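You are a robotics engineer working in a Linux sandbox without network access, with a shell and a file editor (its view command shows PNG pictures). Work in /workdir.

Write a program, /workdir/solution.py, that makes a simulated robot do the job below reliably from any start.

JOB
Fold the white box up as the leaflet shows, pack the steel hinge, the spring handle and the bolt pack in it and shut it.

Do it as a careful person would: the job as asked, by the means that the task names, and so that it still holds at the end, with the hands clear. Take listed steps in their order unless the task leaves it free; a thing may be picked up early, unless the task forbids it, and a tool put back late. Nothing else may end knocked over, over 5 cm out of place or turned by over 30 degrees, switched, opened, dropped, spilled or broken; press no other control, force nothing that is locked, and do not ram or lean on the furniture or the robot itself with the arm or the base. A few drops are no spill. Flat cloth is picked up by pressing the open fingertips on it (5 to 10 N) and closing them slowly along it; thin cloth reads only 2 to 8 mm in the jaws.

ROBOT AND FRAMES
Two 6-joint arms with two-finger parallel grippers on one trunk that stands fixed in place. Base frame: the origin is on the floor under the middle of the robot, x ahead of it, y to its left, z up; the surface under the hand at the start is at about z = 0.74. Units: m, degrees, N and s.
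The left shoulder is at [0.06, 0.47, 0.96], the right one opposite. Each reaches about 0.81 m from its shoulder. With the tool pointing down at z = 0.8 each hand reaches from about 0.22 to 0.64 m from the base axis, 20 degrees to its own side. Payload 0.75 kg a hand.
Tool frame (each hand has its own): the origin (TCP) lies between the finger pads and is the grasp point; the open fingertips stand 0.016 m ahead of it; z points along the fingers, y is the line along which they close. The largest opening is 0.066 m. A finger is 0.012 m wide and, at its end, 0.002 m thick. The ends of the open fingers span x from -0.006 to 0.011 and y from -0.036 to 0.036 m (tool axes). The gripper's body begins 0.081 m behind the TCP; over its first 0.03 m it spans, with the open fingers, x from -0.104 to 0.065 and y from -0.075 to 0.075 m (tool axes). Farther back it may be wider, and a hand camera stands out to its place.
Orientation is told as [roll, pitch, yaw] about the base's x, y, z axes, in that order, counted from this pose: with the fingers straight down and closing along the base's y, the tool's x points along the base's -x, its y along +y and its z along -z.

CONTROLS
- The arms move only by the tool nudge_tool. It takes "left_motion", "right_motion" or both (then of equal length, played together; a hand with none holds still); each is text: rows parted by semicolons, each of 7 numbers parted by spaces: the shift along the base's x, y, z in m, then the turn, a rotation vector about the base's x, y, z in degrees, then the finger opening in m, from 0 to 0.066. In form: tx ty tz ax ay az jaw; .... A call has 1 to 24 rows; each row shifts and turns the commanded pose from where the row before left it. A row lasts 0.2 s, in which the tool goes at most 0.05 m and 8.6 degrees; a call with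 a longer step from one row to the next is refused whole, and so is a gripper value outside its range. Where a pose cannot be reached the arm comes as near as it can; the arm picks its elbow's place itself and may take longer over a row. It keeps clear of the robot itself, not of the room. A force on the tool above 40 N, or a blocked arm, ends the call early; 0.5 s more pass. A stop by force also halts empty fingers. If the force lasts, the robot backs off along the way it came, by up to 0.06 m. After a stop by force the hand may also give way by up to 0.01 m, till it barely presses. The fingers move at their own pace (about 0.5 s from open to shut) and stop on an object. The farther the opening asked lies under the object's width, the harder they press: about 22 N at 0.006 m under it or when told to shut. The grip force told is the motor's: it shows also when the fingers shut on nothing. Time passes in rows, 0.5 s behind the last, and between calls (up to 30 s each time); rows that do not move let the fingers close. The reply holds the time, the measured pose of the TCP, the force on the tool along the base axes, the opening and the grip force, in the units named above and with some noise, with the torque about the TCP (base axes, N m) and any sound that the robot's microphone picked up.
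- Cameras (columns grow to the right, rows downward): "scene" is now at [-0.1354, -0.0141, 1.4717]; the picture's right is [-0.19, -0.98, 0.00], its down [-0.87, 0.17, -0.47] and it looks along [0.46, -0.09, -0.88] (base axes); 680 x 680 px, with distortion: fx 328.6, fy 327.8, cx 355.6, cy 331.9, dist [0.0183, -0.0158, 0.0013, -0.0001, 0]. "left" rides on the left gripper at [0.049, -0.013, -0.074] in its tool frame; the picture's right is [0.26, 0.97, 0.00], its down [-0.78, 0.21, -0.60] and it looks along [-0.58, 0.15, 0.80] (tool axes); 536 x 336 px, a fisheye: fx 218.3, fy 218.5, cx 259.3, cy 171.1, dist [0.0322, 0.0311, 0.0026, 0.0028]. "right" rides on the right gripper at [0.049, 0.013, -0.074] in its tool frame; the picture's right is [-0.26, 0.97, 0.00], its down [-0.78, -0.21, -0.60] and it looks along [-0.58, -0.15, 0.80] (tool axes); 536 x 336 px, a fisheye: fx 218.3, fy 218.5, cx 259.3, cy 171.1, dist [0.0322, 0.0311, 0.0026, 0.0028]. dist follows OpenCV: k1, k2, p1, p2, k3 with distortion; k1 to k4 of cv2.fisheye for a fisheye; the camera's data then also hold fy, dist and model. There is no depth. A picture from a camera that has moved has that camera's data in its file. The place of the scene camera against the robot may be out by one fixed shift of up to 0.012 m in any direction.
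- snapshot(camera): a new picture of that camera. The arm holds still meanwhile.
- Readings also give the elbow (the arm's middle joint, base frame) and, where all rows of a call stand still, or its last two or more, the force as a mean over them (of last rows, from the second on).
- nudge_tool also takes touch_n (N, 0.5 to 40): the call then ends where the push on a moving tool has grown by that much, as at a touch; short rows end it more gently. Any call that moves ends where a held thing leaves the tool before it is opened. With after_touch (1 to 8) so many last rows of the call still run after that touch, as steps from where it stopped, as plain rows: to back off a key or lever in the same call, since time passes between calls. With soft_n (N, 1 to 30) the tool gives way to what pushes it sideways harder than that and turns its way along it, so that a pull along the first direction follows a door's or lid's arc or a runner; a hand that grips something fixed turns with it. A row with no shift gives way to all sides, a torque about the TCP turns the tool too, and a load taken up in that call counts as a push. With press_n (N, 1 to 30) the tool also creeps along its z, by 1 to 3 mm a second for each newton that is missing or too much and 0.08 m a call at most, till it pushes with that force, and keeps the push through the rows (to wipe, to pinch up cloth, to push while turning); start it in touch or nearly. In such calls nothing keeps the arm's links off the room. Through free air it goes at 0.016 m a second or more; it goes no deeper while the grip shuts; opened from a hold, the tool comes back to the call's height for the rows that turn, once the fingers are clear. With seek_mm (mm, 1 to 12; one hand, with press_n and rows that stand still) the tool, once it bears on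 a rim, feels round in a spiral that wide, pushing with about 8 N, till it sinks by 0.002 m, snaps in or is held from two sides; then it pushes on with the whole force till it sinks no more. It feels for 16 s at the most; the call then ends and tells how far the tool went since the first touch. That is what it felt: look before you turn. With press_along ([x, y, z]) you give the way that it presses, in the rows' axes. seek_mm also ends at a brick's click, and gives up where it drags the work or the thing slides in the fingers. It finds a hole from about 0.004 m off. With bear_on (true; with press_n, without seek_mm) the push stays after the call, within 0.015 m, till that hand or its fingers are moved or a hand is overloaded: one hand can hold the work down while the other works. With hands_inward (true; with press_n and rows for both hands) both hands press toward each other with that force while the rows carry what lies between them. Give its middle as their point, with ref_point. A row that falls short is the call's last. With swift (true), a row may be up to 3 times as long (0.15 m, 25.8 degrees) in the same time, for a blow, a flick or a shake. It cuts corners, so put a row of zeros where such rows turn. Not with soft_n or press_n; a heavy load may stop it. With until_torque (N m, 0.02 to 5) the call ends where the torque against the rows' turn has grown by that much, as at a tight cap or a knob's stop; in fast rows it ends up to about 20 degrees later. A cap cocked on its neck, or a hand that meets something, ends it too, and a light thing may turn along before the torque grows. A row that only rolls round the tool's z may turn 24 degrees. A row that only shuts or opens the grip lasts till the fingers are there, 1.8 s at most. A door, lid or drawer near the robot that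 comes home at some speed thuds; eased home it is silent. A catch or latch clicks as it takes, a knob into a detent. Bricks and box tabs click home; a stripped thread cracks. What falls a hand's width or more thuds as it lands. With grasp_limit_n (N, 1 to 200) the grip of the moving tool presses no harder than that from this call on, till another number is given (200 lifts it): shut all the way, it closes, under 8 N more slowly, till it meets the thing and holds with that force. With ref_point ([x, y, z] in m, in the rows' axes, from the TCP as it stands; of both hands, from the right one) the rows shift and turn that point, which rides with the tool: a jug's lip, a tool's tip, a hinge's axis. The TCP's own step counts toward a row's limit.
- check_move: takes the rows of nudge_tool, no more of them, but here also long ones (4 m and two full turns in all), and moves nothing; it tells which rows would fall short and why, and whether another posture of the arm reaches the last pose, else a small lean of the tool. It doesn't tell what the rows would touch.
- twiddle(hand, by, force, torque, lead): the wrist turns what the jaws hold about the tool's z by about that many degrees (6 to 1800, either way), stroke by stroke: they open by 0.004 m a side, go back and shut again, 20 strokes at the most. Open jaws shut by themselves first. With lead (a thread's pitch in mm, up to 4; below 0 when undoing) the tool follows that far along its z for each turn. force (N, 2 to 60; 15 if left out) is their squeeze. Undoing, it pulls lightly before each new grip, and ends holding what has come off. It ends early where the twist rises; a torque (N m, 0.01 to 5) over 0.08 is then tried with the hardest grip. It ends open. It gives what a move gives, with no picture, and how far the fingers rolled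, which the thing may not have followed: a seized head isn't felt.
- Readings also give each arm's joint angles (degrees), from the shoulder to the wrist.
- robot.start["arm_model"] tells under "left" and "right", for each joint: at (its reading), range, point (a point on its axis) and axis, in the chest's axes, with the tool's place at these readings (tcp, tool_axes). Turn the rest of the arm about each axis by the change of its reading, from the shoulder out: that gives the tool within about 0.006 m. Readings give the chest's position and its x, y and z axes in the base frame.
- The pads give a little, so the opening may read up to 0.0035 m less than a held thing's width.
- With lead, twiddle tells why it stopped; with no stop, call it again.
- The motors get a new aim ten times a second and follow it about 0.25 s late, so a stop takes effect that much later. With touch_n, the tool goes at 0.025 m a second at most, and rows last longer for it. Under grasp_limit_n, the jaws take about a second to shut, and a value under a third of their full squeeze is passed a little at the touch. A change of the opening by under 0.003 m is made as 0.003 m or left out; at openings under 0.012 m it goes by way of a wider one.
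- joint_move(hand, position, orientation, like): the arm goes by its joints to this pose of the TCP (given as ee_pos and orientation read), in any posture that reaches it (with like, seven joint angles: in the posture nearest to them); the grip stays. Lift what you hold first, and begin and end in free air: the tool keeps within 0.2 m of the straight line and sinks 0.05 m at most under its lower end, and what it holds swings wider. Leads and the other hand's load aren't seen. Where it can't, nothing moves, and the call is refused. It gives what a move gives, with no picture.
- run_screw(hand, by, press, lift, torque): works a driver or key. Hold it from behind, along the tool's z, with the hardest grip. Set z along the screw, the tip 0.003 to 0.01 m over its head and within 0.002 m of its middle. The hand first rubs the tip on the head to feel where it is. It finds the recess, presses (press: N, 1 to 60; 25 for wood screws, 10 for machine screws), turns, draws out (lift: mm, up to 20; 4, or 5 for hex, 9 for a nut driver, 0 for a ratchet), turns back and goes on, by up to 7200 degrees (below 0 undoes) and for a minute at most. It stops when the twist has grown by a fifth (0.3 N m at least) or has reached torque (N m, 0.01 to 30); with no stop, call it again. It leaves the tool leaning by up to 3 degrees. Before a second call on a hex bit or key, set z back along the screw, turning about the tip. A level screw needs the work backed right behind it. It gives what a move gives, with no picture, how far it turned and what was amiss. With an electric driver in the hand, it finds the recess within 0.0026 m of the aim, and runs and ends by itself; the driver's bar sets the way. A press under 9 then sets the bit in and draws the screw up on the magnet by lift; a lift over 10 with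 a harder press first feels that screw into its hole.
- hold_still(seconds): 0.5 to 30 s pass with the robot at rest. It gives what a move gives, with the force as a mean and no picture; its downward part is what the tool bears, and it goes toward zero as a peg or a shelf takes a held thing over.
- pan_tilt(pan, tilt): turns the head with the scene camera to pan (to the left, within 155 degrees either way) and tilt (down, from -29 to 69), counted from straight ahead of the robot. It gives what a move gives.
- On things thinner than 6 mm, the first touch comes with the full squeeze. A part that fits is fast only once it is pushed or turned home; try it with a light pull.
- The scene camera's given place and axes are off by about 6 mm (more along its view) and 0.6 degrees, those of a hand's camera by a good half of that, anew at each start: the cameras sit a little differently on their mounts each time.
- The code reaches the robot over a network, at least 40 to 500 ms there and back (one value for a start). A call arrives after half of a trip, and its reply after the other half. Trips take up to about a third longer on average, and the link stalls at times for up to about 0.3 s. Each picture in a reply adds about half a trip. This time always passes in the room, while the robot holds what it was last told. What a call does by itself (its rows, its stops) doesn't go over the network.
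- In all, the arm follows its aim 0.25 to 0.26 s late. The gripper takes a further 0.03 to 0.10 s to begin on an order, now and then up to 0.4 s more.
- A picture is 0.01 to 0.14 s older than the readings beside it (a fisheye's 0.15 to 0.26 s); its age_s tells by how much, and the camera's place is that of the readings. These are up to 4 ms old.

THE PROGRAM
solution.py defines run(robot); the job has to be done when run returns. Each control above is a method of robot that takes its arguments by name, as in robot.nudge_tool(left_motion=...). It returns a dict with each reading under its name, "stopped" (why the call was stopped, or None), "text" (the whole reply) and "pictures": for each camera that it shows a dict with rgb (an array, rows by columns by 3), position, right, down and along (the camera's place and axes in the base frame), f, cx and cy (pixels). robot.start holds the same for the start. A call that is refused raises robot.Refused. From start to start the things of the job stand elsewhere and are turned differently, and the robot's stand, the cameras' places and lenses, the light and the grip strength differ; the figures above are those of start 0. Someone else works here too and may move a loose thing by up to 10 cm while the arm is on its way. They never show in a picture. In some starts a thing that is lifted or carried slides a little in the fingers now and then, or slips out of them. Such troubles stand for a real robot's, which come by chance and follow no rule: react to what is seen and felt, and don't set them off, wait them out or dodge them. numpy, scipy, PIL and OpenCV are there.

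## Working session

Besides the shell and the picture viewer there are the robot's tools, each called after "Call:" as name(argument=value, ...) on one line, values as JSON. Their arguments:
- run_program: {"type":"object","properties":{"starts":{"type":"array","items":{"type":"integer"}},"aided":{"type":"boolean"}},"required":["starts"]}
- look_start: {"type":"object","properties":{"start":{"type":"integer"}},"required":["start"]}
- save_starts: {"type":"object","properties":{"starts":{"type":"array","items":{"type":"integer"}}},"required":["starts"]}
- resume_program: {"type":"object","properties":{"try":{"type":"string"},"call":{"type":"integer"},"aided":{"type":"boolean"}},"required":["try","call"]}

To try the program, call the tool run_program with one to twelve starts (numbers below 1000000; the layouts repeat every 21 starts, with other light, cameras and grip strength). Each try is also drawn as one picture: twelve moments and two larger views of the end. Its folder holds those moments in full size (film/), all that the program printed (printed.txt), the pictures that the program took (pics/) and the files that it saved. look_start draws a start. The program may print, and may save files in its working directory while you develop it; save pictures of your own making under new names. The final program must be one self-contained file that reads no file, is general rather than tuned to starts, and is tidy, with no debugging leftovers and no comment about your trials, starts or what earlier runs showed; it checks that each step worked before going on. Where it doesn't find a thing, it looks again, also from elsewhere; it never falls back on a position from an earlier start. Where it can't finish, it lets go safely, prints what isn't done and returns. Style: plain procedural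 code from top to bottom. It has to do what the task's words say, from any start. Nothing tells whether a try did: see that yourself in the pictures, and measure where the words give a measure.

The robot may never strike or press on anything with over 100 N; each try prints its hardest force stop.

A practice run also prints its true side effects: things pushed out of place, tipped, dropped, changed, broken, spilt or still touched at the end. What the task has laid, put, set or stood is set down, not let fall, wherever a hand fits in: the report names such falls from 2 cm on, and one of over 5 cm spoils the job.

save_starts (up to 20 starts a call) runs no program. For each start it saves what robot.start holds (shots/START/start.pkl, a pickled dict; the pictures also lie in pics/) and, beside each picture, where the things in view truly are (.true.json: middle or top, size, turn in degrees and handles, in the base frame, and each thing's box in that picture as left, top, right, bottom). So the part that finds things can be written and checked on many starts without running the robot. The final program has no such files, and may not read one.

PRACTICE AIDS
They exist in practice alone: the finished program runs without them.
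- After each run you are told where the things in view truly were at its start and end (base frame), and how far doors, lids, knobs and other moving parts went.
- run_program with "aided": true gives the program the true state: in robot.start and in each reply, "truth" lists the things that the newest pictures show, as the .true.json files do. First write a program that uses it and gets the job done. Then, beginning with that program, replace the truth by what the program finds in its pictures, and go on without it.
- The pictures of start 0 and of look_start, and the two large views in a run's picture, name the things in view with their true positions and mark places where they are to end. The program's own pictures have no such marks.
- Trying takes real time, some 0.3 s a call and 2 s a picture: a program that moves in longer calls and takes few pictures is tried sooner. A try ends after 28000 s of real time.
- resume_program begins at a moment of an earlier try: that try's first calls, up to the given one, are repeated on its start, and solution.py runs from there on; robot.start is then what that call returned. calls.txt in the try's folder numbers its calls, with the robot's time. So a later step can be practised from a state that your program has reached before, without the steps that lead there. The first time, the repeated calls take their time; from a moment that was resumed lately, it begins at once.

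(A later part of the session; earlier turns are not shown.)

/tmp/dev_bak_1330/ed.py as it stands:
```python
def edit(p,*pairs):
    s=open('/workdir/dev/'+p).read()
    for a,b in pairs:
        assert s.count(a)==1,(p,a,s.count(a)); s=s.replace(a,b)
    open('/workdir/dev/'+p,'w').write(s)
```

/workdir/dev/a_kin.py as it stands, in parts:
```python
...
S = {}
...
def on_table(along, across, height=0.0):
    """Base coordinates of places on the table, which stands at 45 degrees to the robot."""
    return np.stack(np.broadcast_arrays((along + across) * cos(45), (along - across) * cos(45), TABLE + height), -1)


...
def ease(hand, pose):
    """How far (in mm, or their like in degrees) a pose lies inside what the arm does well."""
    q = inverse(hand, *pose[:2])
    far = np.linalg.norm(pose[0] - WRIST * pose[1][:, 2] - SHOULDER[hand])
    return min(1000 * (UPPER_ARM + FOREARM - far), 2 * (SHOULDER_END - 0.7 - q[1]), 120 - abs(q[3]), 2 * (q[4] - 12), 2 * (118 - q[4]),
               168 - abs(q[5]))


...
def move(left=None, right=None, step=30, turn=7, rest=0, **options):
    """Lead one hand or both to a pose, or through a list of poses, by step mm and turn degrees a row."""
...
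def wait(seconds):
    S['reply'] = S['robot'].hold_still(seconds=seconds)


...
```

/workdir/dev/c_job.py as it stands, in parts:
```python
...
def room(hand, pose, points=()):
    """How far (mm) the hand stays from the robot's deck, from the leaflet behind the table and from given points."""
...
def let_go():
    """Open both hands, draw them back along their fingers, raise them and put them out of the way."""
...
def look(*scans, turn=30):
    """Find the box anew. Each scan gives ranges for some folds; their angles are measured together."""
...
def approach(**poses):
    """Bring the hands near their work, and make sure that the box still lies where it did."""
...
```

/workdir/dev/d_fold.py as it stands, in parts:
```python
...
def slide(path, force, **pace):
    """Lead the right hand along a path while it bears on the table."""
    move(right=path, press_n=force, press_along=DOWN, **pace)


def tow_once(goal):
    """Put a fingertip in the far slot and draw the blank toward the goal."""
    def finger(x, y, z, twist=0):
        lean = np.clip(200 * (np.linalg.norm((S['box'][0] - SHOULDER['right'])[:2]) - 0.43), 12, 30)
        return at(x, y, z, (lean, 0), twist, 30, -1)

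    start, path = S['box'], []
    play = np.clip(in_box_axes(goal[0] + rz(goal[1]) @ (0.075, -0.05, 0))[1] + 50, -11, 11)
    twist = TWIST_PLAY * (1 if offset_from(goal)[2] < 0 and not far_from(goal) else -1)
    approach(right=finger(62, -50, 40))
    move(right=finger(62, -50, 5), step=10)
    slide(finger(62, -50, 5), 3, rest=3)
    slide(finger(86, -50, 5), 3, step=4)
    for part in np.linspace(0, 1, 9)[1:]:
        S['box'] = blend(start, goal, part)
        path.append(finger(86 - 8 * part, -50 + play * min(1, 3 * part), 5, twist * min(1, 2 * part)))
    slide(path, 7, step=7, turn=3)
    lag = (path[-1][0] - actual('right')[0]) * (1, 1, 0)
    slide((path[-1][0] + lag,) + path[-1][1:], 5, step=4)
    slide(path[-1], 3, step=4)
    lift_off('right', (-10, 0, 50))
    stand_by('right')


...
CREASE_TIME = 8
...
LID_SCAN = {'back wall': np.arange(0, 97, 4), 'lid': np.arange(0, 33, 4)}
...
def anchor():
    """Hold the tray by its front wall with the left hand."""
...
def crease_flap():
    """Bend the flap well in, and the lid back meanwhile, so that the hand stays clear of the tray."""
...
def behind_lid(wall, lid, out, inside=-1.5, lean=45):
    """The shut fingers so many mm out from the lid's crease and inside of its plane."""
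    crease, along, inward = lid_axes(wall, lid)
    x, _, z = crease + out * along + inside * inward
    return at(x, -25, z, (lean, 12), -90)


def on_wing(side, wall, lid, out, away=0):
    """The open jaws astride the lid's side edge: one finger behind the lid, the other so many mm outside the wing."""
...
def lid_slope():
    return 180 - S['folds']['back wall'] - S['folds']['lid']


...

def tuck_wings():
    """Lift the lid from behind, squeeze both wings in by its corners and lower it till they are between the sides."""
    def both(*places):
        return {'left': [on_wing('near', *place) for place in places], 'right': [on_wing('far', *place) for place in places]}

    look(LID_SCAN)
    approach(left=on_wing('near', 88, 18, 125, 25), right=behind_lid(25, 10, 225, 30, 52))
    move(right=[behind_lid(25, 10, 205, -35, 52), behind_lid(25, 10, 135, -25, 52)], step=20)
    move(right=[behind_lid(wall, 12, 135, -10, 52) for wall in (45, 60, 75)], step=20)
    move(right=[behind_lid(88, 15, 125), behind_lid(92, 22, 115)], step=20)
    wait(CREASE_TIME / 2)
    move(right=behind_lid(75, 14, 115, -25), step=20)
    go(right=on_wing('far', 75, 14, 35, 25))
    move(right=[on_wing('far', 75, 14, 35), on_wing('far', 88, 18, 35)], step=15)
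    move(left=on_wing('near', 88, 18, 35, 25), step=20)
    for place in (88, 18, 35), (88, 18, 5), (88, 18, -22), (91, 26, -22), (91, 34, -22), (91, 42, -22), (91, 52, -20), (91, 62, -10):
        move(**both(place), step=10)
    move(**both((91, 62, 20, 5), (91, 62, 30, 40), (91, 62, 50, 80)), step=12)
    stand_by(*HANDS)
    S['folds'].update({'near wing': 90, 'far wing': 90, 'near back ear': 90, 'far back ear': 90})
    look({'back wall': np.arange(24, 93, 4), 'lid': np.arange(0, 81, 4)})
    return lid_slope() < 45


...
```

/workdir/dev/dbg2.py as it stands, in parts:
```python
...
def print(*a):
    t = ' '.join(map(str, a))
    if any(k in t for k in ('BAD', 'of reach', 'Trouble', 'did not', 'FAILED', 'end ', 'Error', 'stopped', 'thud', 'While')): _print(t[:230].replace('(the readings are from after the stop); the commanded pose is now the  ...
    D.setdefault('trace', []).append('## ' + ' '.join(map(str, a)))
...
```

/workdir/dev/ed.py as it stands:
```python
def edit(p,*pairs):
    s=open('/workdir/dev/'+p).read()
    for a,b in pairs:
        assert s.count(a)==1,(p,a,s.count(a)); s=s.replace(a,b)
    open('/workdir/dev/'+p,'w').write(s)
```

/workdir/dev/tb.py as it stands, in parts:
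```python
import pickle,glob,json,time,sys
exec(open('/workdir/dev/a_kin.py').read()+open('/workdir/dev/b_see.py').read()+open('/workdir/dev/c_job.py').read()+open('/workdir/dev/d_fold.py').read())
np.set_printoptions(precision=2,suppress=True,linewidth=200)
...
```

```bash
cd /workdir/dev; cat b_see.py
```

```text
# ---------------------------------------------------------------- the box's shape

def strip(x0, y0, x1, y1):
    return [(x0, -y0), (x1, -y1), (x1, y1), (x0, y0)]


def list_panels():
    """For each panel: what it hangs on, a point of that crease, the way out from it, its outline when flat."""
    tab = [(191.5, 31), (194.5, 33), (194.5, 62), (191.5, 64), (191.5, 82), (141.5, 82)]
    panels = {
        'base': (None, (0, 0), (1, 0), strip(-81.5, 86.5, 81.5, 86.5)),
        'front wall': ('base', (81.5, 0), (1, 0), strip(81.5, 86.5, 134.5, 86.5)),
        'wall top': ('front wall', (134.5, 0), (1, 0), strip(134.5, 84.5, 141.5, 84.5)),
        'inner wall': ('wall top', (141.5, 0), (1, 0), [(x, -y) for x, y in tab[::-1]] + tab),
        'back wall': ('base', (-81.5, 0), (-1, 0), strip(-81.5, 86.5, -134.5, 86.5)),
        'lid': ('back wall', (-134.5, 0), (-1, 0), strip(-134.5, 82.5, -287.5, 82.5)),
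        'flap': ('lid', (-287.5, 0), (-1, 0), strip(-287.5, 80, -331.5, 68))}
    ear = np.array([(78.3, 89.5), (136.8, 89.5), (136.8, 128), (118, 138), (78.3, 138)])
    wall = np.array([(78.3, 86.5), (78.3, 139.5), (-78.3, 139.5), (-78.3, 86.5)])
    wing = np.array([(-140, 82.5), (-146, 100), (-165, 116), (-190, 127), (-264, 127), (-283, 82.5)])
    for side, sy in SIDES.items():
        panels[side + ' side'] = ('base', (0, 86.5 * sy), (0, sy), wall * (1, sy))
        panels[side + ' wing'] = ('lid', (0, 82.5 * sy), (0, sy), wing * (1, sy))
        for end, sx in ENDS.items():
            panels[f'{side} {end} ear'] = (side + ' side', (78.3 * sx, 0), (sx, 0), ear * (sx, sy))
    return panels


def draw_blank():
    """The flat blank in half millimetres, each panel by its number from 1 on."""
    sheet = np.zeros((600, 1120), np.uint8)
    for number, outline in OUTLINES:
        cv2.fillPoly(sheet, [np.round((outline + SHEET_ORIGIN) * 2).astype(np.int32)], number + 1)
    for slot in SLOTS:
        cv2.fillPoly(sheet, [np.round((slot + SHEET_ORIGIN) * 2).astype(np.int32)], 0)
    return sheet


def panel_at(points):
    column, row = np.moveaxis(np.clip((points[..., :2] + SHEET_ORIGIN) * 2 + 0.5, 0, (1119, 599)).astype(int), -1, 0)
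    return SHEET[row, column].astype(int) - 1


def sample_edges():
    """Points along all edges: their panel, place on the flat blank, way out, and whether the edge is a cut."""
    samples = []
    for number, outline in OUTLINES + [(0, slot) for slot in SLOTS]:
        for a, b in zip(outline, np.roll(outline, -1, 0)):
            length = np.linalg.norm(b - a)
            out = np.array([b[1] - a[1], a[0] - b[0]]) / length
            for part in (np.arange(length // 7) + 0.5) / max(length // 7, 1):
                point = a + (b - a) * part
                way = out if panel_at(point - 1.2 * out) == number else -out
                samples.append((number, (*point, 1.5), (*way, 0), panel_at(point + 1.2 * way) < 0))
    return [np.array(column) for column in zip(*samples)]


SIDES = {'near': 1, 'far': -1}
ENDS = {'front': 1, 'back': -1}
PANELS = list_panels()
NUMBER = {name: number for number, name in enumerate(PANELS)}
ALL_PANELS = range(len(PANELS))
OUTLINES = [(NUMBER[name], np.array(panel[3], float)) for name, panel in PANELS.items()]
SLOTS = [np.array([(72.3, 29.5), (76.8, 29.5), (76.8, 65.5), (72.3, 65.5)]) * (1, sy) for sy in (1, -1)]
SHEET_ORIGIN = np.array([350, 150])
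SHEET = draw_blank()
EDGE_PANEL, EDGE_POINT, EDGE_OUT, EDGE_CUT = sample_edges()


def panel_frames(frame, folds):
    """Turn and shift that take each panel from the flat blank (mm) to the base frame (mm)."""
    turns, shifts = [frame[1]], [1000 * frame[0]]
    for name, (parent, crease, out, _) in list(PANELS.items())[1:]:
        fold, crease = rot((out[1], -out[0], 0), folds[name]), np.array([*crease, 1.5])
        turns.append(turns[NUMBER[parent]] @ fold)
        shifts.append(shifts[NUMBER[parent]] + turns[NUMBER[parent]] @ (crease - fold @ crease))
    return np.array(turns), np.array(shifts)


def placed(frames, panel, flat):
    return (np.einsum('...ij,...j->...i', frames[0][panel], flat) + frames[1][panel]) / 1000


def first_hit(frames, eye, points):
    """How far beyond each point (mm; negative before it) the line of sight first meets the card."""
    turns, shifts = frames
    start = np.einsum('kji,kj->ki', turns, 1000 * eye - shifts)[:, None]
    rays = 1000 * (points - eye) @ turns
    part = (1.5 - start[..., 2]) / (rays[..., 2] + 1e-9)
    hit = (panel_at(start + part[..., None] * rays) == np.arange(len(turns))[:, None]) & (part > 0)
    return (np.where(hit, part, np.inf).min(0) - 1) * np.linalg.norm(rays[0], axis=1)


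def hanging_on(names):
    """The numbers of these panels and of all that hang on them."""
    names = set(names)
    for name, panel in PANELS.items():
        if panel[0] in names:
            names.add(name)
    return [NUMBER[name] for name in names]


def level_frame(box):
    return box[0], rz(box[1])


# ---------------------------------------------------------------- pictures

def corrected(axes, eye, errors):
    return Rotation.from_rotvec(errors[:3], degrees=True).as_matrix() @ axes, eye + errors[3:] / 1000


def camera_place(view, errors):
    """A camera's axes (as rows) and place, given the errors of its arm and its mount."""
    camera = view['camera']
    if camera == 'scene':
        return corrected(*S['mount'][camera], errors)
    tcp, tool = forward(camera, view['joints'] + joint_error(errors, view['load']))
    axes, eye = corrected(*S['mount'][camera], errors[10:])
    return axes @ tool.T, tcp + tool @ eye


def project(view, points, place=None):
    axes, eye = place or view['place']
    x, y, z = np.moveaxis((points - eye) @ axes.T, -1, 0)
    k = view['dist']
    if view['model'] == 'fisheye':
        off_axis = np.hypot(x, y) + 1e-9
        angle = np.arctan2(off_axis, z)
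        scale = angle * np.polyval([k[3], k[2], k[1], k[0], 1], angle ** 2) / off_axis
        u, v = x * scale, y * scale
    else:
        x, y = x / z, y / z
        r2 = np.minimum(x * x + y * y, 3)
        scale = np.polyval([k[4], k[1], k[0], 1], r2)
        u = x * scale + 2 * k[2] * x * y + k[3] * (r2 + 2 * x * x)
        v = y * scale + 2 * k[3] * x * y + k[2] * (r2 + 2 * y * y)
    return np.stack([u * view['f'] + view['cx'], v * view['fy'] + view['cy']], -1)


def sample(image, pixels):
    return map_coordinates(image, [pixels[..., 1], pixels[..., 0]], order=1, output=np.float32)


def robot_mask(view):
    """The pixels of the scene camera that the arms or the robot's deck may cover."""
    mask = np.zeros(view['rgb'].shape[:2], np.uint8)
    for hand in HANDS:
        middles, radii = balls(hand, true_joints(hand), opening(hand))
        sizes = view['f'] * (radii + 0.008) / ((middles - view['place'][1]) @ view['place'][0][2])
        for pixel, size in zip(project(view, middles), sizes):
            cv2.circle(mask, tuple(int(v) for v in pixel), int(size + 1), 1, -1)
    deck = [(DECK_FRONT + 0.008, y, DECK_TOP) for y in np.linspace(-0.7, 0.5, 9)] + [(0, 0.5, DECK_TOP), (0, -0.7, DECK_TOP)]
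    return cv2.fillPoly(mask, [project(view, np.array(deck)).astype(np.int32)], 1) > 0


def finger_mask(view):
    """The pixels of a hand's camera that show the robot or lie outside its lens's circle."""
    rows, columns = np.indices(view['dark'].shape)
    _, blobs = cv2.connectedComponents(cv2.morphologyEx(view['dark'].astype(np.uint8), cv2.MORPH_OPEN, disc(5)))
    rim = np.hypot(columns - view['cx'], rows - view['cy']) > 245
    joined = np.isin(blobs, np.r_[blobs[rim], blobs[0], blobs[-1]]) & (blobs > 0)
    return rim | (cv2.dilate(joined.astype(np.uint8), disc(7)) > 0)


def wood_colour(view, colour):
    """The table's colour in this camera, from the brownest part of where the table is."""
    pixels = project(view, on_table(*np.mgrid[0:0.6:0.006, 0.23:0.6:0.006]))
    seen = np.stack([sample(colour[..., k], pixels).ravel() for k in range(3)], -1)
    seen = seen[seen[:, 0] > 0.4 * np.percentile(seen[:, 0], 90)]
    tint = np.log(seen[:, 2] / seen[:, 0])
    return np.median(seen[np.abs(tint - np.percentile(tint, 20)) < 0.12], 0)


def interpret(picture, camera):
    """The picture with its camera's place and with maps of what its pixels show."""
    view = dict(picture, camera=camera, rgb=np.asarray(picture['rgb']))
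    if camera != 'scene':
        view['joints'] = inverse(camera, *reading(camera))
        view['load'] = gravity(camera, view['joints'])
    view['place'] = camera_place(view, S['errors'][camera])
    colour = cv2.GaussianBlur(view['rgb'].astype(np.float32), (0, 0), 0.8) + 4
    if camera not in S['wood']:
        S['wood'][camera] = wood_colour(view, colour)
    red, green, blue = np.moveaxis(np.log(colour / S['wood'][camera]), -1, 0)
    view['tint'] = blue - red
    view['blue'] = cv2.GaussianBlur(view['rgb'][..., 2].astype(np.float32), (0, 0), 0.5) + 4
    view['card'] = (view['tint'] > 0.2) & (blue > (-0.1 if camera == 'scene' else 0.4))
    view['yellow'] = (view['tint'] < -0.24) & (green > -0.4)
    view['wood'] = (np.abs(view['tint']) < 0.2) & (red > -0.7)
    view['dark'] = (red < -0.35) & (view['tint'] > 0.12) | (red < -0.9)
    view['clear'] = ~(robot_mask(view) if camera == 'scene' else finger_mask(view))
    return view


def take(camera):
    return interpret(S['robot'].snapshot(camera=camera)['pictures'][camera], camera)


def strongest_fall(image, pixels, normals, window, allowed):
    """Along each normal, the allowed place where the image falls most, and whether it is a distinct one."""
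    offsets = np.arange(-window - 0.5, window + 0.6, 0.5)
    line = pixels[:, None] + offsets[:, None] * normals[:, None]
    inside, outside = sample(image, line - normals[:, None]), sample(image, line + normals[:, None])
    fall = inside - outside
    peak = (fall[:, 1:-1] >= fall[:, :-2]) & (fall[:, 1:-1] > fall[:, 2:]) & (fall > 0.07 * (inside + outside))[:, 1:-1]
    peak &= allowed(line - 2 * normals[:, None], line + 2 * normals[:, None])[:, 1:-1]
    best = 1 + (peak * fall[:, 1:-1] * (2 - np.abs(offsets[1:-1]) / window)).argmax(1)
    before, top, after = (fall[np.arange(len(best)), best + k] for k in (-1, 0, 1))
    fine = 0.25 * (before - after) / np.minimum(before - 2 * top + after, -1e-6)
    return pixels + (offsets[best] + fine)[:, None] * normals, peak.any(1)


def level_plane(middle, reach, cell, height):
    offsets = np.arange(-reach, reach + 1, cell) / 1000
    return np.stack(np.broadcast_arrays(middle[0] + offsets, middle[1] + offsets[:, None], TABLE + height / 1000), -1)


def disc(size):
    return cv2.getStructuringElement(cv2.MORPH_ELLIPSE, (int(size) | 1,) * 2)


def best_match(plane, marks, cell, shapes, rim_share):
    """Where in the plane and at which heading a shape best covers the marks and its rim doesn't, and how well (up to 1)."""
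    best = (-np.inf,)
    for heading, polygons in shapes:
        half = int((max(np.abs(polygon).max() for polygon in polygons) + 14) / cell)
        fine = np.zeros((6 * half + 3,) * 2, np.uint8)
        for polygon in polygons:
            cv2.fillPoly(fine, [np.round(8 * (3 * (polygon / cell + half) + 1)).astype(np.int32)], 1, shift=3)
        body = cv2.resize(fine.astype(np.float32), (2 * half + 1,) * 2, interpolation=cv2.INTER_AREA)
        rim = cv2.dilate(body, disc(24 / cell)) - body
        pattern = (1 - rim_share) * body / body.sum() - rim_share * rim / rim.sum()
        scores = cv2.matchTemplate(np.pad(marks.astype(np.float32), half), pattern, cv2.TM_CCORR)
        _, score, _, (i, j) = cv2.minMaxLoc(scores)
        best = max(best, (score, plane[j, i, 0], plane[j, i, 1], heading))
    return (np.array([best[1], best[2], TABLE]), best[3]), best[0]


def shadow(eye, points, middle, height):
    """Points as seen from the eye on a level plane, in mm from a place in that plane."""
    part = (eye[2] - TABLE - height / 1000) / np.maximum(eye[2] - points[:, 2:], 0.02)
    return 1000 * (eye + (points - eye) * part - middle)[:, :2]


# ---------------------------------------------------------------- finding the box

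def seek_box(view, box, reach, turn, rim_share=0.4):
    """The box's rough place within reach mm and turn degrees of a guess."""
    shapes = []
    for heading in box[1] + np.arange(-turn, turn + 1, 2.5):
        frames = panel_frames((box[0], rz(heading)), S['folds'])
        corners = [placed(frames, number, np.c_[outline, np.full(len(outline), 1.5)]) for number, outline in OUTLINES]
        shapes.append((heading, [shadow(view['place'][1], points, box[0], 2) for points in corners]))
    plane = level_plane(box[0], reach + 340, 4, 2)
    marks = sample((2.0 * view['card'] - 1) * view['clear'], project(view, plane))
    along, across = table_place(plane)
    return best_match(plane, marks * (across < 0.64) * (along < S['end']), 4, shapes, rim_share)[0]


def visible_edges(view, frames, panels):
    """The edge points of these panels that the view shows, and whether card lies behind them."""
    eye = view['place'][1]
    chosen = np.isin(EDGE_PANEL, panels)
    panel, flat, cut = EDGE_PANEL[chosen], EDGE_POINT[chosen], EDGE_CUT[chosen]
    out, face = np.einsum('nij,nj->ni', frames[0][panel], EDGE_OUT[chosen]), frames[0][panel][..., 2]
    middle = placed(frames, panel, flat)
    sight = middle - eye
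    across = unit(np.cross(np.cross(out, face), sight))
    probe = across * np.sign((across * out).sum(1, keepdims=True)) * np.linalg.norm(sight, axis=1)[:, None] / view['f']
    flat = flat - 1.5 * UP * np.sign((sight * face).sum(1, keepdims=True))
    point = placed(frames, panel, flat)
    pixel = project(view, point)
    normal = unit(project(view, point + probe) - pixel)
    hits = first_hit(frames, eye, np.concatenate([middle + k * probe for k in (0, -2.5, 1.2, 2.5)])).reshape(4, -1)
    backed = np.isfinite(hits[2:]).any(0)
    lined = cut & ((out * unit(sight)).sum(1) < -0.35)
    shown = (hits[0] > -7) & np.isfinite(hits[1]) & (lined | ~backed) & (sample(view['clear'], pixel) > 0.99)
    return panel[shown], flat[shown], pixel[shown], normal[shown], backed[shown]


def match_outline(view, frames, panels, window):
    """Points of the box's outline, each with the card's edge next to it in the picture; also how many were sought."""
    def card_ends(inner, outer):
        return (sample(view['card'], inner) > 0.5) & (sample(~view['card'] & view['clear'], outer) > 0.5)

    panel, flat, pixel, normal, backed = visible_edges(view, frames, panels)
    target, found = strongest_fall(view['blue'], pixel, normal, window, card_ends)
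    found &= ~backed
    return (panel[found], flat[found], target[found], normal[found]), np.count_nonzero(~backed)


def misses(view, frames, matches, place=None):
    panel, flat, target, normal = matches
    return ((project(view, placed(frames, panel, flat), place) - target) * normal).sum(1)


def fit_box(view, box, panels, free=(), windows=(5, 3, 2), level=True):
    """Draw the model onto the picture's edges. Gives the place, the folds, the edges that fit, and their share."""
    def state(x):
        tilt = Rotation.from_rotvec(x[3:6], degrees=True).as_matrix()
        folds = {**S['folds'], **{name: S['folds'][name] + change for name, change in zip(free, x[6:])}}
        return (box[0] + x[:3] / 1000, tilt @ rz(box[1])), folds

    doubt = np.array(([30, 30, 0.01, 0.01, 0.01, 10] if level else [30, 30, 30, 10, 10, 10]) + [20] * len(free))
    x = np.zeros(len(doubt))
    for window in windows:
        matches, sought = match_outline(view, panel_frames(*state(x)), panels, window)
        x = least_squares(lambda x: np.r_[misses(view, panel_frames(*state(x)), matches), x / doubt], x,
                          loss='cauchy', f_scale=window / 4, x_scale=doubt, max_nfev=15).x
    good = np.abs(misses(view, panel_frames(*state(x)), matches)) < 1
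    found = np.r_[box[0][:2] + x[:2] / 1000, TABLE], box[1] + x[5]
    return found, state(x)[1], tuple(part[good] for part in matches), good.sum() / max(sought, 30)


def edge_evidence(view, folds):
    """How much more speaks for than against the box's edges lying where these folds put them.

    Against other card, a cut edge shows as a line of its brown core.
    """
    _, _, pixel, normal, backed = visible_edges(view, panel_frames(level_frame(S['box']), folds), ALL_PANELS)
    across = pixel + np.array([-2, -1, 0, 0.7, 1.4, 2.7])[:, None, None] * normal
    tint, blue = sample(view['tint'], across), sample(view['blue'], across)
    card = sample(view['card'], across)
    line = card[5] * ((tint[0] + tint[5]) / 2 - tint[2:5].min(0)) / 0.08
    step = np.maximum((tint[1] - tint[4]) / 0.35, np.log(blue[1] / (blue[4] + 1e-3) + 1e-3) / 0.9)
    return (card[0] * np.where(backed, 3 * np.clip(line, 0, 1), 2 * np.clip(step, 0, 1)) - 1 - 0.4 * backed).sum()


def scan_folds(view, ranges):
    """The angles, out of a range for each named fold, that best suit the view."""
    grid = np.stack(np.meshgrid(*ranges.values()), -1).reshape(-1, len(ranges))
    scores = [edge_evidence(view, {**S['folds'], **dict(zip(ranges, angles))}) for angles in grid]
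    return dict(zip(ranges, grid[np.argmax(scores)].astype(float)))


# ---------------------------------------------------------------- calibration on the flat blank

# The outline of an open fingertip as the hand's camera sees it, in tool axes (mm).
FINGERTIP = np.array([(11.5, 42.9, 0), (9.1, 33.3, 16), (-0.9, 33, 15.3), (-6.3, 34.4, 0)])

# How far off these are apt to be: joints (degrees), their give (degrees per N m), a camera's axes and place (mm).
ARM_DOUBT = np.array([1.5, 1.5, 1.5, 2.5, 2.5, 2.5, 0.1, 0.25, 2, 2, 0.35, 0.35, 0.35, 4, 4, 4])
SCENE_DOUBT = np.array([0.6, 0.6, 0.6, 8, 8, 8])


def finger_misses(hand, matches, errors):
    view, points, target, normal = matches
    return ((project(view, points, corrected(*S['mount'][hand], errors)) - target) * normal).sum(1)


def match_fingers(hand, views):
    """The open fingertips' outline, found where all of a hand's pictures are dark."""
    image = np.max([cv2.GaussianBlur(view['rgb'][..., 0].astype(np.float32), (0, 0), 0.6) for view in views], 0) + 4
    lines = [np.linspace(a, b, 8)[1:-1] for a, b in zip(FINGERTIP, FINGERTIP[1:])]
    lines = np.array([line * (1, side, 1) for side in (1, -1) for line in lines]) / 1000
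    points, shift = lines.reshape(-1, 3), np.zeros(3)
    for window in (20, 12, 6, 3, 2):
        place = corrected(*S['mount'][hand], np.r_[0, 0, 0, shift])
        pixel = project(views[0], lines, place)
        normal = unit(pixel[:, -1] - pixel[:, 0])[:, ::-1] * (1, -1)
        inward = pixel.reshape(2, -1, 2).mean(1).repeat(3, 0) - pixel.mean(1)
        normal = (normal * np.sign((normal * inward).sum(1, keepdims=True))).repeat(6, 0)
        target, found = strongest_fall(image, pixel.reshape(-1, 2), normal, window,
                                       lambda bright, dark: sample(image, bright) > 1.6 * sample(image, dark))
        matches = views[0], points[found], target[found], normal[found]
        shift = least_squares(lambda x: np.r_[finger_misses(hand, matches, np.r_[0, 0, 0, x]), x / 6], shift,
                              loss='cauchy', f_scale=window / 4).x
    return matches


def match_blank(view):
    """The flat blank's edges in a view whose camera may be well off its given place; None if they don't fit."""
    for tilt in sorted(product((0, -5, 5), repeat=2), key=np.linalg.norm):
        tilted = dict(view, place=corrected(*view['place'], np.r_[tilt, 0, 0, 0, 0]))
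        box = seek_box(tilted, S['box'], 50, 10)
        _, _, matches, share = fit_box(tilted, box, ALL_PANELS, windows=(22, 14, 8, 4, 2, 2), level=False)
        if share > 0.6 and len(matches[0]) > 40:
            return matches
    return None


def calibrate():
    """Fit the errors of arms and cameras, and the blank's place in each survey, to all the surveys' pictures."""
    surveys = S['surveys']
    fingers = {hand: match_fingers(hand, [view for _, seen in surveys for view, _ in seen if view['camera'] == hand])
               for hand in HANDS}

    def state(x):
        places = [(box[0] + (dx / 1000, dy / 1000, 0), box[1] + turn)
                  for (box, _), (dx, dy, turn) in zip(surveys, x[38:].reshape(-1, 3))]
        return {'left': x[:16], 'right': x[16:32], 'scene': x[32:38]}, places

    def residuals(x):
        errors, places = state(x)
        parts = [x / doubt] + [finger_misses(hand, fingers[hand], errors[hand][10:]) for hand in HANDS]
        for (middle, heading), (_, seen) in zip(places, surveys):
            for view, (_, flat, target, normal) in seen:
                place = camera_place(view, errors[view['camera']])
                pixel = project(view, middle + flat @ rz(heading).T / 1000, place)
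                parts.append(((pixel - target) * normal).sum(1) * (1.5 if view['camera'] == 'scene' else 0.4))
        return np.concatenate(parts)

    doubt = np.r_[ARM_DOUBT, ARM_DOUBT, SCENE_DOUBT, [40, 40, 5] * len(surveys)]
    x = least_squares(residuals, np.zeros(len(doubt)), loss='soft_l1', x_scale=doubt, max_nfev=25).x
    S['errors'], places = state(x)
    S['box'] = places[-1]


# ---------------------------------------------------------------- finding the table and the parts

# For each part: its length and width, and the height of its outline (mm).
PARTS = {'spring handle': (100, 24, 22), 'steel hinge': (70, 50, 7), 'bolt pack': (55, 40, 20)}
TABLE_THICKNESS = 0.025


def measure_table(view):
    """How far across the table's near edge lies, and how far along its end."""
    along, across = np.mgrid[0.2:0.85:0.002, 0.1:0.6:0.002]
    top = sample(view['wood'], project(view, on_table(along, across))) > 0.5
    side = sample(view['wood'], project(view, on_table(along, across, -TABLE_THICKNESS))) > 0.5
    top, side = (cv2.morphologyEx(wood.astype(np.uint8), cv2.MORPH_OPEN, np.ones((7, 7))) for wood in (top, side))
    if side[50:200].any(1).mean() < 0.5:
        raise RuntimeError('the table is not in sight')
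    S['edge'] = np.percentile(across[0][side[50:200].argmax(1)][side[50:200].any(1)], 35)
    S['end'] = np.median(along[-1, 0] - 0.002 * top[::-1, 70:].argmax(0))


def part_corners(name, place):
    length, width, height = PARTS[name]
    corners = [(x * length, y * width, z * height) for x in (-0.5, 0, 0.5) for y in (-0.5, 0.5) for z in (0, 1)]
    return place[0] + np.array(corners) @ rz(place[1]).T / 1000


def part_marks(view, name, plane, cell, on_card):
    """From 1 where the plane looks like that part to -1 where it doesn't; 0 where the view can't tell."""
    def blobs(marks, gaps, size=0):
        marks = cv2.morphologyEx(np.float32(marks), cv2.MORPH_CLOSE, disc(gaps / cell))
        return cv2.morphologyEx(marks, cv2.MORPH_OPEN, disc(size / cell))

    pixels = project(view, plane)
    dark, yellow, blue = (sample(view[key], pixels) for key in ('dark', 'yellow', 'blue'))
    card = first_hit(panel_frames(level_frame(S['box']), S['folds']), view['place'][1], plane.reshape(-1, 3))
    card = card.reshape(plane.shape[:2])
    if name != 'spring handle':
        marks = blobs(yellow, 14) if name == 'bolt pack' else blobs(dark, 8)
        marks, known = marks - blobs(marks, 0, 80), card > -8
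    elif on_card:
        marks = blobs(blue < 0.65 * cv2.dilate(blue, disc(20 / cell)), 9)
        known = (card > -8) & np.isfinite(card) & (cv2.dilate(blobs(dark + yellow, 8, 32), disc(8 / cell)) < 0.5)
    else:
        marks = blobs(sample(view['tint'] > 0.17, pixels), 5)
        marks, known = marks - blobs(marks, 0, 38), cv2.erode(np.uint8(np.isinf(card)), disc(10 / cell))
    along, across = table_place(plane)
    return (2 * marks - 1) * known * sample(view['clear'], pixels) * (across > S['edge'] - 0.04) * (across < 0.66) * (along < S['end'])


def seek_part(view, name, near, reach):
    """A part's middle and the heading of its long axis within about reach mm of a place; None if it isn't there."""
    height, best = PARTS[name][2] / 2, (0.5, None)
    for on_card in (False, True) if name == 'spring handle' else (False,):
        found = near, 0.0
        for cell, headings, around in ((3, np.arange(0, 180, 9), reach), (1.2, np.arange(-9, 10, 1.5), 10)):
            shapes = []
            for heading in found[1] + headings:
                outline = shadow(view['place'][1], part_corners(name, (found[0], heading)), found[0], height)
                # Only the middle of the shiny handle stands out, for its flanks mirror what it lies on.
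                if name == 'spring handle':
                    outline = np.array(strip(-42, 9, 42, 9) if on_card else strip(-48, 7, 48, 7)) @ rz(heading)[:2, :2].T
                shapes.append((heading, [cv2.convexHull(outline.astype(np.float32))[:, 0]]))
            plane = level_plane(found[0], around + 70, cell, height)
            found, score = best_match(plane, part_marks(view, name, plane, cell, on_card), cell, shapes, 0.4)
        best = max(best, (score, found), key=lambda match: match[0])
    return best[1]
```

```bash
cd /workdir/dev; ls ../runs | tail -14; for d in ../runs/081_*; do grep -A1 '== tuck_wings' $d/trace.txt | tail -1 | cut -c1-200; done; cat x1.py; cat trc.sh
```

```text
080_start253
080_start411
081_start509
081_start531
081_start553
081_start576
081_start602
081_start624
081_start646
081_start668
081_start691
081_start713
081_start727
081_start753
409   s293 n269 a71 RS89 LS89 RF90 LF90 RB90 LB89 FW90 WT84 IW96 BW22 LID10 LW61 RW59 FL72 | l -74,181,167 e -2,1,1 F 6,4,-1 j66 L4 | r -298,-24,174 e -1,1,-3 F -0,1,2 j0 L51
393   s295 n272 a73 RS89 LS89 RF90 LF90 RB90 LB89 FW90 WT84 IW96 BW20 LID11 LW60 RW59 FL71 | l -73,178,168 e -1,-2,2 F 6,4,-0 j66 L4 | r -298,-24,175 e -1,1,-2 F 1,-1,2 j0 L51
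427   s289 n264 a71 RS89 LS89 RF90 LF90 RB90 LB88 FW90 WT84 IW96 BW21 LID11 LW60 RW59 FL71 | l -75,178,166 e -4,-1,1 F 7,4,-1 j66 L4 | r -298,-24,175 e -1,1,-3 F -1,-1,2 j0 L51
393   s294 n267 a74 RS89 LS89 RF90 LF90 RB90 LB90 FW90 WT83 IW96 BW22 LID10 LW60 RW60 FL71 | l -74,180,167 e -2,0,2 F 6,3,-2 j66 L4 | r -297,-24,176 e -1,0,-2 F -1,-2,2 j0 L51
393   s293 n262 a71 RS89 LS89 RF90 LF90 RB90 LB89 FW90 WT82 IW97 BW21 LID10 LW60 RW59 FL71 | l -74,180,168 e -2,1,2 F 5,4,-1 j66 L4 | r -297,-23,176 e -0,2,-2 F 0,0,2 j0 L51
392   s286 n272 a74 RS89 LS89 RF90 LF90 RB90 LB89 FW90 WT83 IW96 BW21 LID11 LW60 RW59 FL71 | l -72,179,167 e -1,-1,1 F 7,3,-2 j66 L4 | r -297,-24,176 e -0,1,-1 F 0,0,3 j0 L51
## 421 look s 0,-1,1 BW~24 LID~4 | s287 n274 a72 RS89 LS89 RF90 LF90 RB90 LB88 FW90 WT83 IW96 BW21 LID11 LW61 RW59 FL71
## 424 look s 2,-0,0 BW~20 LID~12 | s296 n276 a73 RS90 LS90 RF90 LF90 RB90 LB89 FW90 WT83 IW96 BW21 LID12 LW60 RW59 FL70
## 432 look s 1,-0,1 BW~16 LID~16 | s292 n269 a73 RS89 LS89 RF90 LF90 RB90 LB90 FW90 WT82 IW98 BW20 LID11 LW60 RW59 FL70
440   s281 n268 a72 RS89 LS89 RF90 LF90 RB90 LB89 FW90 WT83 IW96 BW22 LID10 LW60 RW59 FL71 | l -73,180,168 e -2,0,2 F 6,4,-1 j66 L4 | r -298,-25,175 e -1,0,-2 F -1,-0,2 j0 L51
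## 408 look s 0,-1,0 BW~20 LID~12 | s295 n274 a72 RS89 LS90 RF90 LF90 RB89 LB90 FW90 WT83 IW96 BW21 LID11 LW61 RW59 FL70
396   s294 n272 a71 RS90 LS89 RF90 LF90 RB90 LB89 FW90 WT83 IW96 BW20 LID11 LW60 RW60 FL70 | l -73,179,166 e -2,-0,0 F 6,3,-0 j66 L4 | r -297,-24,176 e -1,1,-2 F -0,-1,2 j0 L51

def carry_out(task, step):
    try:
        if step():
            return True
        print(f'It did not yet work to {task}.')
    except (RuntimeError, S['robot'].Refused) as trouble:
        print(f'Trouble while trying to {task}: {trouble}')
    let_go()
    return False
#!/bin/bash
# trc.sh RUN from lines [width]
./tr.sh "$1" "$2" "$3" 400 | sed -E 's/RS(89|90) //; s/LS(89|90) //; s/RF90 //; s/LF90 //; s/LB(89|90) //;s/RB(89|90) //; s/FW90 WT[0-9]+ IW[0-9]+ //; s/LW[56][0-9] RW[56][0-9] //' | cut -c1-${4:-170}
```

```bash
cd /workdir/dev; cat > /tmp/e1.py <<'EOF'
import sys; sys.path.insert(0,'/workdir/dev')
from ed import edit
edit('d_fold.py',
("""    look(LID_SCAN)
    approach(left=on_wing('near', 88, 18, 125, 25), right=behind_lid(25, 10, 225, 30, 52))
    move(right=[behind_lid(25, 10, 205, -35, 52), behind_lid(25, 10, 135, -25, 52)], step=20)
""","""    look(LID_SCAN)
    # A lid that has been up before would only bend at its own crease, so it is straightened first.
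    if lid_slope() < 132 and not crease_flap():
        return False
    approach(left=on_wing('near', 88, 18, 125, 25), right=behind_lid(18, 10, 235, 35, 52))
    move(right=[behind_lid(18, 10, 215, -38, 52), behind_lid(18, 10, 135, -30, 52)], step=20)
"""),
("slide(path, 7, step=7, turn=3)","slide(path, 6, step=7, turn=3)"))
EOF
python3 /tmp/e1.py; cat tb.py | head -30
```

```text
import pickle,glob,json,time,sys
exec(open('/workdir/dev/a_kin.py').read()+open('/workdir/dev/b_see.py').read()+open('/workdir/dev/c_job.py').read()+open('/workdir/dev/d_fold.py').read())
np.set_printoptions(precision=2,suppress=True,linewidth=200)
TN={'right side':'near side','left side':'far side','right front ear':'near front ear','left front ear':'far front ear','right back ear':'near back ear','left back ear':'far back ear','front wall':'front wall','wall top':'wall top','inner wall':'inner wall','back wall':'back wall','lid':'lid','left lid wing':'far wing','right lid wing':'near wing','lid flap':'flap'}
def given(p):
    u,_,v=np.linalg.svd([p['right'],p['down'],p['along']]); return u@v,np.array(p['position'],float)
def boot(st):
    S.clear(); S.update(reply=st,errors={'left':np.zeros(16),'right':np.zeros(16),'scene':np.zeros(6)},wood={},parts={},edge=0.191,end=0.62,folds={n:0.0 for n in PANELS},mount={'scene':given(st['pictures']['scene'])})
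    for h in HANDS:
        p,R=reading(h); a,e=given(st['pictures'][h]); S['mount'][h]=(a@R,R.T@(e-p))
def shot(s):
    st=pickle.load(open(f'/workdir/shots/{s}/start.pkl','rb')); boot(st)
    return st,{t['name']:t for t in json.load(open(glob.glob(f'/workdir/shots/{s}/pics/*scene.true.json')[0]))['things']}
def tbox(T): t=T['white box']; return np.array([*t['centre'][:2],TABLE]),wrap(t['yaw']-90)
def overlay(view,box,folds,z=3,size=(180,150),at=None):
    fr=panel_frames(level_frame(box) if np.ndim(box[1])==0 else box,folds); pa,fl,px,no,ba=visible_edges(view,fr,range(15))
    c=project(view,at if at is not None else box[0]+[0,-0.04,0.03])-np.array(size)/2
    im=cv2.warpAffine(view['rgb'][:,:,::-1].copy(),np.array([[z,0,-z*c[0]],[0,z,-z*c[1]]]),(size[0]*z,size[1]*z),flags=cv2.INTER_CUBIC)
    for p,b in zip(px,ba): cv2.circle(im,tuple(np.round((p-c)*z).astype(int).tolist()),1,(255,0,0) if b else (0,0,255),-1)
    return im
def sheet(ims,cols):
    while len(ims)%cols: ims.append(ims[0]*0)
    cv2.imwrite('/workdir/dev/m.png',np.vstack([np.hstack(ims[i:i+cols]) for i in range(0,len(ims),cols)]))
```

```bash
cd /workdir/dev; cat > /tmp/q1.py <<'EOF'
exec(open('/workdir/dev/tb.py').read())
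for s,n,a in ((290,270,72),(250,240,63),(320,290,90),(275,259,78),(250,285,90),(310,240,65)):
    S['box']=(on_table(s/1000,n/1000),a)
    print(s,n,a,[(round(ease('right',p)),round(room('right',p))) for p in (behind_lid(18,10,235,35,52),behind_lid(18,10,215,-38,52),behind_lid(18,10,135,-30,52),behind_lid(25,10,225,30,52),behind_lid(25,10,205,-35,52))])
EOF
python3 /tmp/q1.py; ./mk2.py -r 081_start531,081_start691 tuck_wings
```

```text
290 270 72 [(52, 105), (44, 68), (28, 37), (52, 122), (45, 85)]
250 240 63 [(44, 49), (22, -25), (-6, -15), (43, 67), (24, 2)]
320 290 90 [(67, 20), (66, -20), (57, 15), (66, 44), (66, 5)]
275 259 78 [(58, 112), (53, 68), (38, 37), (57, 132), (53, 95)]
250 285 90 [(70, 25), (69, -16), (60, 19), (68, 49), (68, 9)]
310 240 65 [(36, 62), (18, 10), (0, 37), (38, 83), (21, 29)]
try 081_start531 call 390 918.2
try 081_start691 call 431 891.2
```

```bash
cd /workdir/dev; sed -i 's/behind_lid(18, 10, 235, 35, 52)/behind_lid(18, 10, 225, 35, 52)/; s/behind_lid(18, 10, 215, -38, 52)/behind_lid(18, 10, 205, -36, 52)/' d_fold.py; grep -n '== tuck_wings' -A200 ../runs/081_start531/trace.txt | grep -n '##' | cut -c1-200 | head -20
```

```text
1:308:## == tuck_wings 390
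20:327-## 414 look s 0,0,0 BW~24 LID~36 | s315 n257 a74 RS91 LS89 RF90 LF90 RB90 LB98 FW90 WT84 IW95 BW29 LID30 LW65 RW77 FL71
21:328-## It did not yet work to tuck_wings.
24:331-## 419 look s 1,0,0 BW~28 LID~32 | s315 n257 a74 RS91 LS89 RF90 LF90 RB90 LB98 FW90 WT84 IW95 BW29 LID30 LW65 RW77 FL71
43:350-## 442 look s 1,-0,0 BW~24 LID~44 | s319 n257 a76 RS91 LS89 RF90 LF90 RB90 LB101 FW90 WT84 IW95 BW32 LID34 LW65 RW83 FL71
44:351-## It did not yet work to tuck_wings.
47:354-## 447 look s 1,-1,0 BW~36 LID~28 | s319 n257 a76 RS91 LS89 RF90 LF90 RB90 LB101 FW90 WT84 IW95 BW32 LID34 LW65 RW83 FL71
66:373-## 470 look s -0,0,1 BW~28 LID~44 | s322 n247 a82 RS91 LS89 RF90 LF90 RB90 LB102 FW90 WT84 IW95 BW65 LID36 LW65 RW86 FL71
67:374-## It did not yet work to tuck_wings.
70:377-## FAILED tuck_wings
71:378-## end 474 s322 n247 a82 RS91 LS89 RF90 LF90 RB90 LB102 FW90 WT84 IW95 BW65 LID36 LW65 RW86 FL71 click, click
```

```bash
cd /workdir/dev; ./mk2.py -r 081_start531,081_start691,081_start531@419 tuck_wings
```

```text
try 081_start531 call 390 918.2
try 081_start691 call 431 891.2
try 081_start531 call 419 979.5
```

Call:
resume_program(try="081_start531", call=419, aided=true)

```text
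start 531: the program ran to its end; ended at 1078 s after 54 calls; force stops 0; side effects: none; picture: runs/082_start531/film.png
truly, at the start (base frame, m): white box middle [0.354, -0.123, 0.741], turned 127.0 degrees; steel hinge middle [0.456, 0.101, 0.749], turned -140.0 degrees; white box inside top [0.352, -0.124, 0.743], turned 127.0 degrees; spring handle middle [0.555, 0.053, 0.752], turned -167.0 degrees; bolt pack middle [0.596, -0.177, 0.75], turned -115.0 degrees; white box right front ear middle [0.373, 0.032, 0.741], turned to -0.0 degrees (shut 90.0, open 0.0); white box left back ear middle [0.335, -0.278, 0.741], turned to 0.0 degrees (shut 90.0, open 0.0); white box right side middle [0.286, -0.032, 0.741], turned to -0.0 degrees (shut 90.0, open 0.0); white box left side middle [0.421, -0.214, 0.741], turned to -0.0 degrees (shut 90.0, open 0.0); white box back wall middle [0.267, -0.187, 0.741], turned to -0.0 degrees (shut 90.0, open 0.0); white box left lid wing middle [0.243, -0.333, 0.741], turned to 0.0 degrees (shut 90.0, open 0.0); white box wall top middle [0.465, -0.04, 0.741], turned to -0.0 degrees (shut 90.0, open 0.0); white box front wall middle [0.441, -0.058, 0.741], turned to -0.0 degrees (shut 90.0, open 0.0); white box inner wall middle [0.488, -0.023, 0.741], turned to -0.0 degrees (shut 90.0, open 0.0); white box lid middle [0.184, -0.249, 0.741], turned to 0.0 degrees (shut 90.0, open 0.0); white box left front ear middle [0.507, -0.149, 0.741], turned to -0.0 degrees (shut 90.0, open 0.0)
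truly, at the end (base frame, m): white box middle [0.404, 0.039, 0.741], turned 164.0 degrees; steel hinge middle [0.445, 0.055, 0.752], turned 74.0 degrees; white box inside top [0.404, 0.037, 0.743], turned 164.0 degrees; spring handle middle [0.388, 0.011, 0.755], turned 171.0 degrees; bolt pack middle [0.381, 0.064, 0.753], turned -107.0 degrees; white box lid flap middle [0.35, -0.147, 0.915], turned to 71.0 degrees (shut 90.0, open 0.0); white box right front ear middle [0.372, 0.13, 0.768], turned to 89.6 degrees (shut 90.0, open 0.0); white box wall top middle [0.426, 0.114, 0.795], turned to 85.4 degrees (shut 90.0, open 0.0); white box front wall middle [0.427, 0.118, 0.768], turned to 89.5 degrees (shut 90.0, open 0.0); white box inner wall middle [0.425, 0.111, 0.769], turned to 93.8 degrees (shut 90.0, open 0.0); leaflet middle [0.56, -0.476, 0.873], turned -134.0 degrees; white box lid middle [0.357, -0.122, 0.833], turned to 29.3 degrees (shut 90.0, open 0.0); white box right side middle [0.321, 0.063, 0.768], turned to 90.6 degrees (shut 90.0, open 0.0); white box left lid wing middle [0.448, -0.134, 0.845], turned to 65.1 degrees (shut 90.0, open 0.0); white box right lid wing middle [0.278, -0.083, 0.846], turned to 76.8 degrees (shut 90.0, open 0.0); white box left front ear middle [0.482, 0.098, 0.769], turned to 89.6 degrees (shut 90.0, open 0.0)
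truly, parts that move: white box right front ear turns from 90 (shut) to 0 (open) degrees: -0 at the start, -8.7 to 138 on the way, 89.6 at the end; white box left back ear turns from 90 (shut) to 0 (open) degrees: 0 at the start, -5.9 to 170.4 on the way, 98.2 at the end; white box right side turns from 90 (shut) to 0 (open) degrees: -0 at the start, -3.1 to 138.9 on the way, 90.6 at the end; white box left side turns from 90 (shut) to 0 (open) degrees: -0 at the start, -0 to 137.5 on the way, 89 at the end; white box back wall turns from 90 (shut) to 0 (open) degrees: -0 at the start, -1.4 to 90.5 on the way, 29.1 at the end; white box left lid wing turns from 90 (shut) to 0 (open) degrees: 0 at the start, -0.3 to 111.4 on the way, 65.1 at the end; white box wall top turns from 90 (shut) to 0 (open) degrees: -0 at the start, -0 to 101.7 on the way, 85.4 at the end; white box front wall turns from 90 (shut) to 0 (open) degrees: -0 at the start, -0 to 90.6 on the way, 89.5 at the end
oached as far as the arm can: row 14 (row 14: joint 5 at its end (1 is at the shoulder); short by 0.016 m and 3.0 degrees)']
   !! 427 ['right hand out of reach, approached as far as the arm can: row 1 (row 1: joint 5 at its end (1 is at the shoulder); short by 0.03 m and 6.0 degrees)']
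Trouble while trying to tuck_wings: a pose was out of reach
   !! 434 ['right hand out of reach, approached as far as the arm can: row 1 (row 1: joint 5 at its end (1 is at the shoulder); short by 0.009 m and 2.0 degrees)']
While drawing back: a pose was out of reach
   !! 435 ['right hand out of reach, approached as far as the arm can: row 1 (row 1: joint 5 at its end (1 is at the shoulder); short by 0.005 m and 1.0 degrees)']
While drawing back: a pose was out of reach
   !! 444 ['right hand out of reach, approached as far as the arm can: row 14 (row 14: joint 5 at its end (1 is at the shoulder); short by 0.009 m and 2.0 degrees)']
   !! 445 ['right hand out of reach, approached as far as the arm can: row 1 (row 1: joint 5 at its end (1 is at the shoulder); short by 0.023 m and 5.0 degrees)']
Trouble while trying to tuck_wings: a pose was out of reach
   !! 452 ['right hand out of reach, approached as far as the arm can: row 1 (row 1: joint 5 at its end (1 is at the shoulder); short by 0.006 m and 2.0 degrees)']
While drawing back: a pose was out of reach
   !! 453 ['right hand out of reach, approached as far as the arm can: row 1 (row 1: joint 5 at its end (1 is at the shoulder); short by 0.005 m and 1.0 degrees)']
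While drawing back: a pose was out of reach
   !! 462 ['right hand out of reach, approached as far as the arm can: row 14 (row 14: joint 5 at its end (1 is at the shoulder); short by 0.008 m and 2.0 degrees)']
   !! 463 ['right hand out of reach, approached as far as the arm can: row 1 (row 1: joint 5 at its end (1 is at the shoulder); short by 0.025 m and 5.0 degrees)']
Trouble while trying to tuck_wings: a pose was out of reach
   !! 470 ['right hand out of reach, approached as far as the arm can: row 1 (row 1: joint 5 at its end (1 is at the shoulder); short by 0.006 m and 2.0 degrees)']
While drawing back: a pose was out of reach
   !! 471 ['right hand out of reach, approached as far as the arm can: row 1 (row 1: joint 5 at its end (1 is at the shoulder); short by 0.005 m and 1.0 degrees)']
While drawing back: a pose was out of reach
FAILED tuck_wings
end 473 s313 n258 a74 RS91 LS89 RF90 LF90 RB90 LB98 FW90 WT85 IW94 BW29 LID29 LW65 RW77 FL71 click, click
```

```bash
cd /workdir/dev; cat > /tmp/e2.py <<'EOF'
import sys; sys.path.insert(0,'/workdir/dev')
from ed import edit
edit('d_fold.py',
("""    look(LID_SCAN)
    # A lid that has been up before would only bend at its own crease, so it is straightened first.
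    if lid_slope() < 132 and not crease_flap():
        return False
    approach(left=on_wing('near', 88, 18, 125, 25), right=behind_lid(18, 10, 225, 35, 52))
    move(right=[behind_lid(18, 10, 205, -36, 52), behind_lid(18, 10, 135, -30, 52)], step=20)
    move(right=[behind_lid(wall, 12, 135, -10, 52) for wall in (45, 60, 75)], step=20)
    move(right=[behind_lid(88, 15, 125), behind_lid(92, 22, 115)], step=20)
    wait(CREASE_TIME / 2)
""","""    look(LID_SCAN)
    if lid_slope() < 132:
        crease_back_wall()
    lift_lid((88, 15, 125), (92, 22, 115), left=on_wing('near', 88, 18, 125, 25))
    wait(CREASE_TIME / 2)
"""),
("""def tuck_wings():
""","""def lift_lid(*places, **other_hand):
    approach(right=behind_lid(18, 10, 225, 35, 52), **other_hand)
    move(right=[behind_lid(18, 10, 205, -36, 52), behind_lid(18, 10, 135, -30, 52)], step=20)
    move(right=[behind_lid(wall, 12, 135, -10, 52) for wall in (45, 60, 75)], step=20)
    move(right=[behind_lid(*place) for place in places], step=20)


def crease_back_wall():
    \"\"\"Push the back wall itself upright; a lid that has been lowered before is too soft to take it along.\"\"\"
    anchor()
    lift_lid((78, 15, 80, -5, 52), (86, 15, 10, 0, 52), (98, 15, 0, 0, 52))
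    wait(CREASE_TIME)
    move(right=[behind_lid(45, 12, 40, -20, 52), behind_lid(45, 12, 135, -40, 52)], step=20)
    let_go()
    look({'back wall': np.arange(24, 93, 4), 'lid': np.arange(0, 81, 4)})


def tuck_wings():
"""))
EOF
python3 /tmp/e2.py; ./mk2.py -r 081_start531,081_start691,081_start531@419 tuck_wings -x x1.py
```

```text
try 081_start531 call 390 918.2
try 081_start691 call 431 891.2
try 081_start531 call 419 979.5
```

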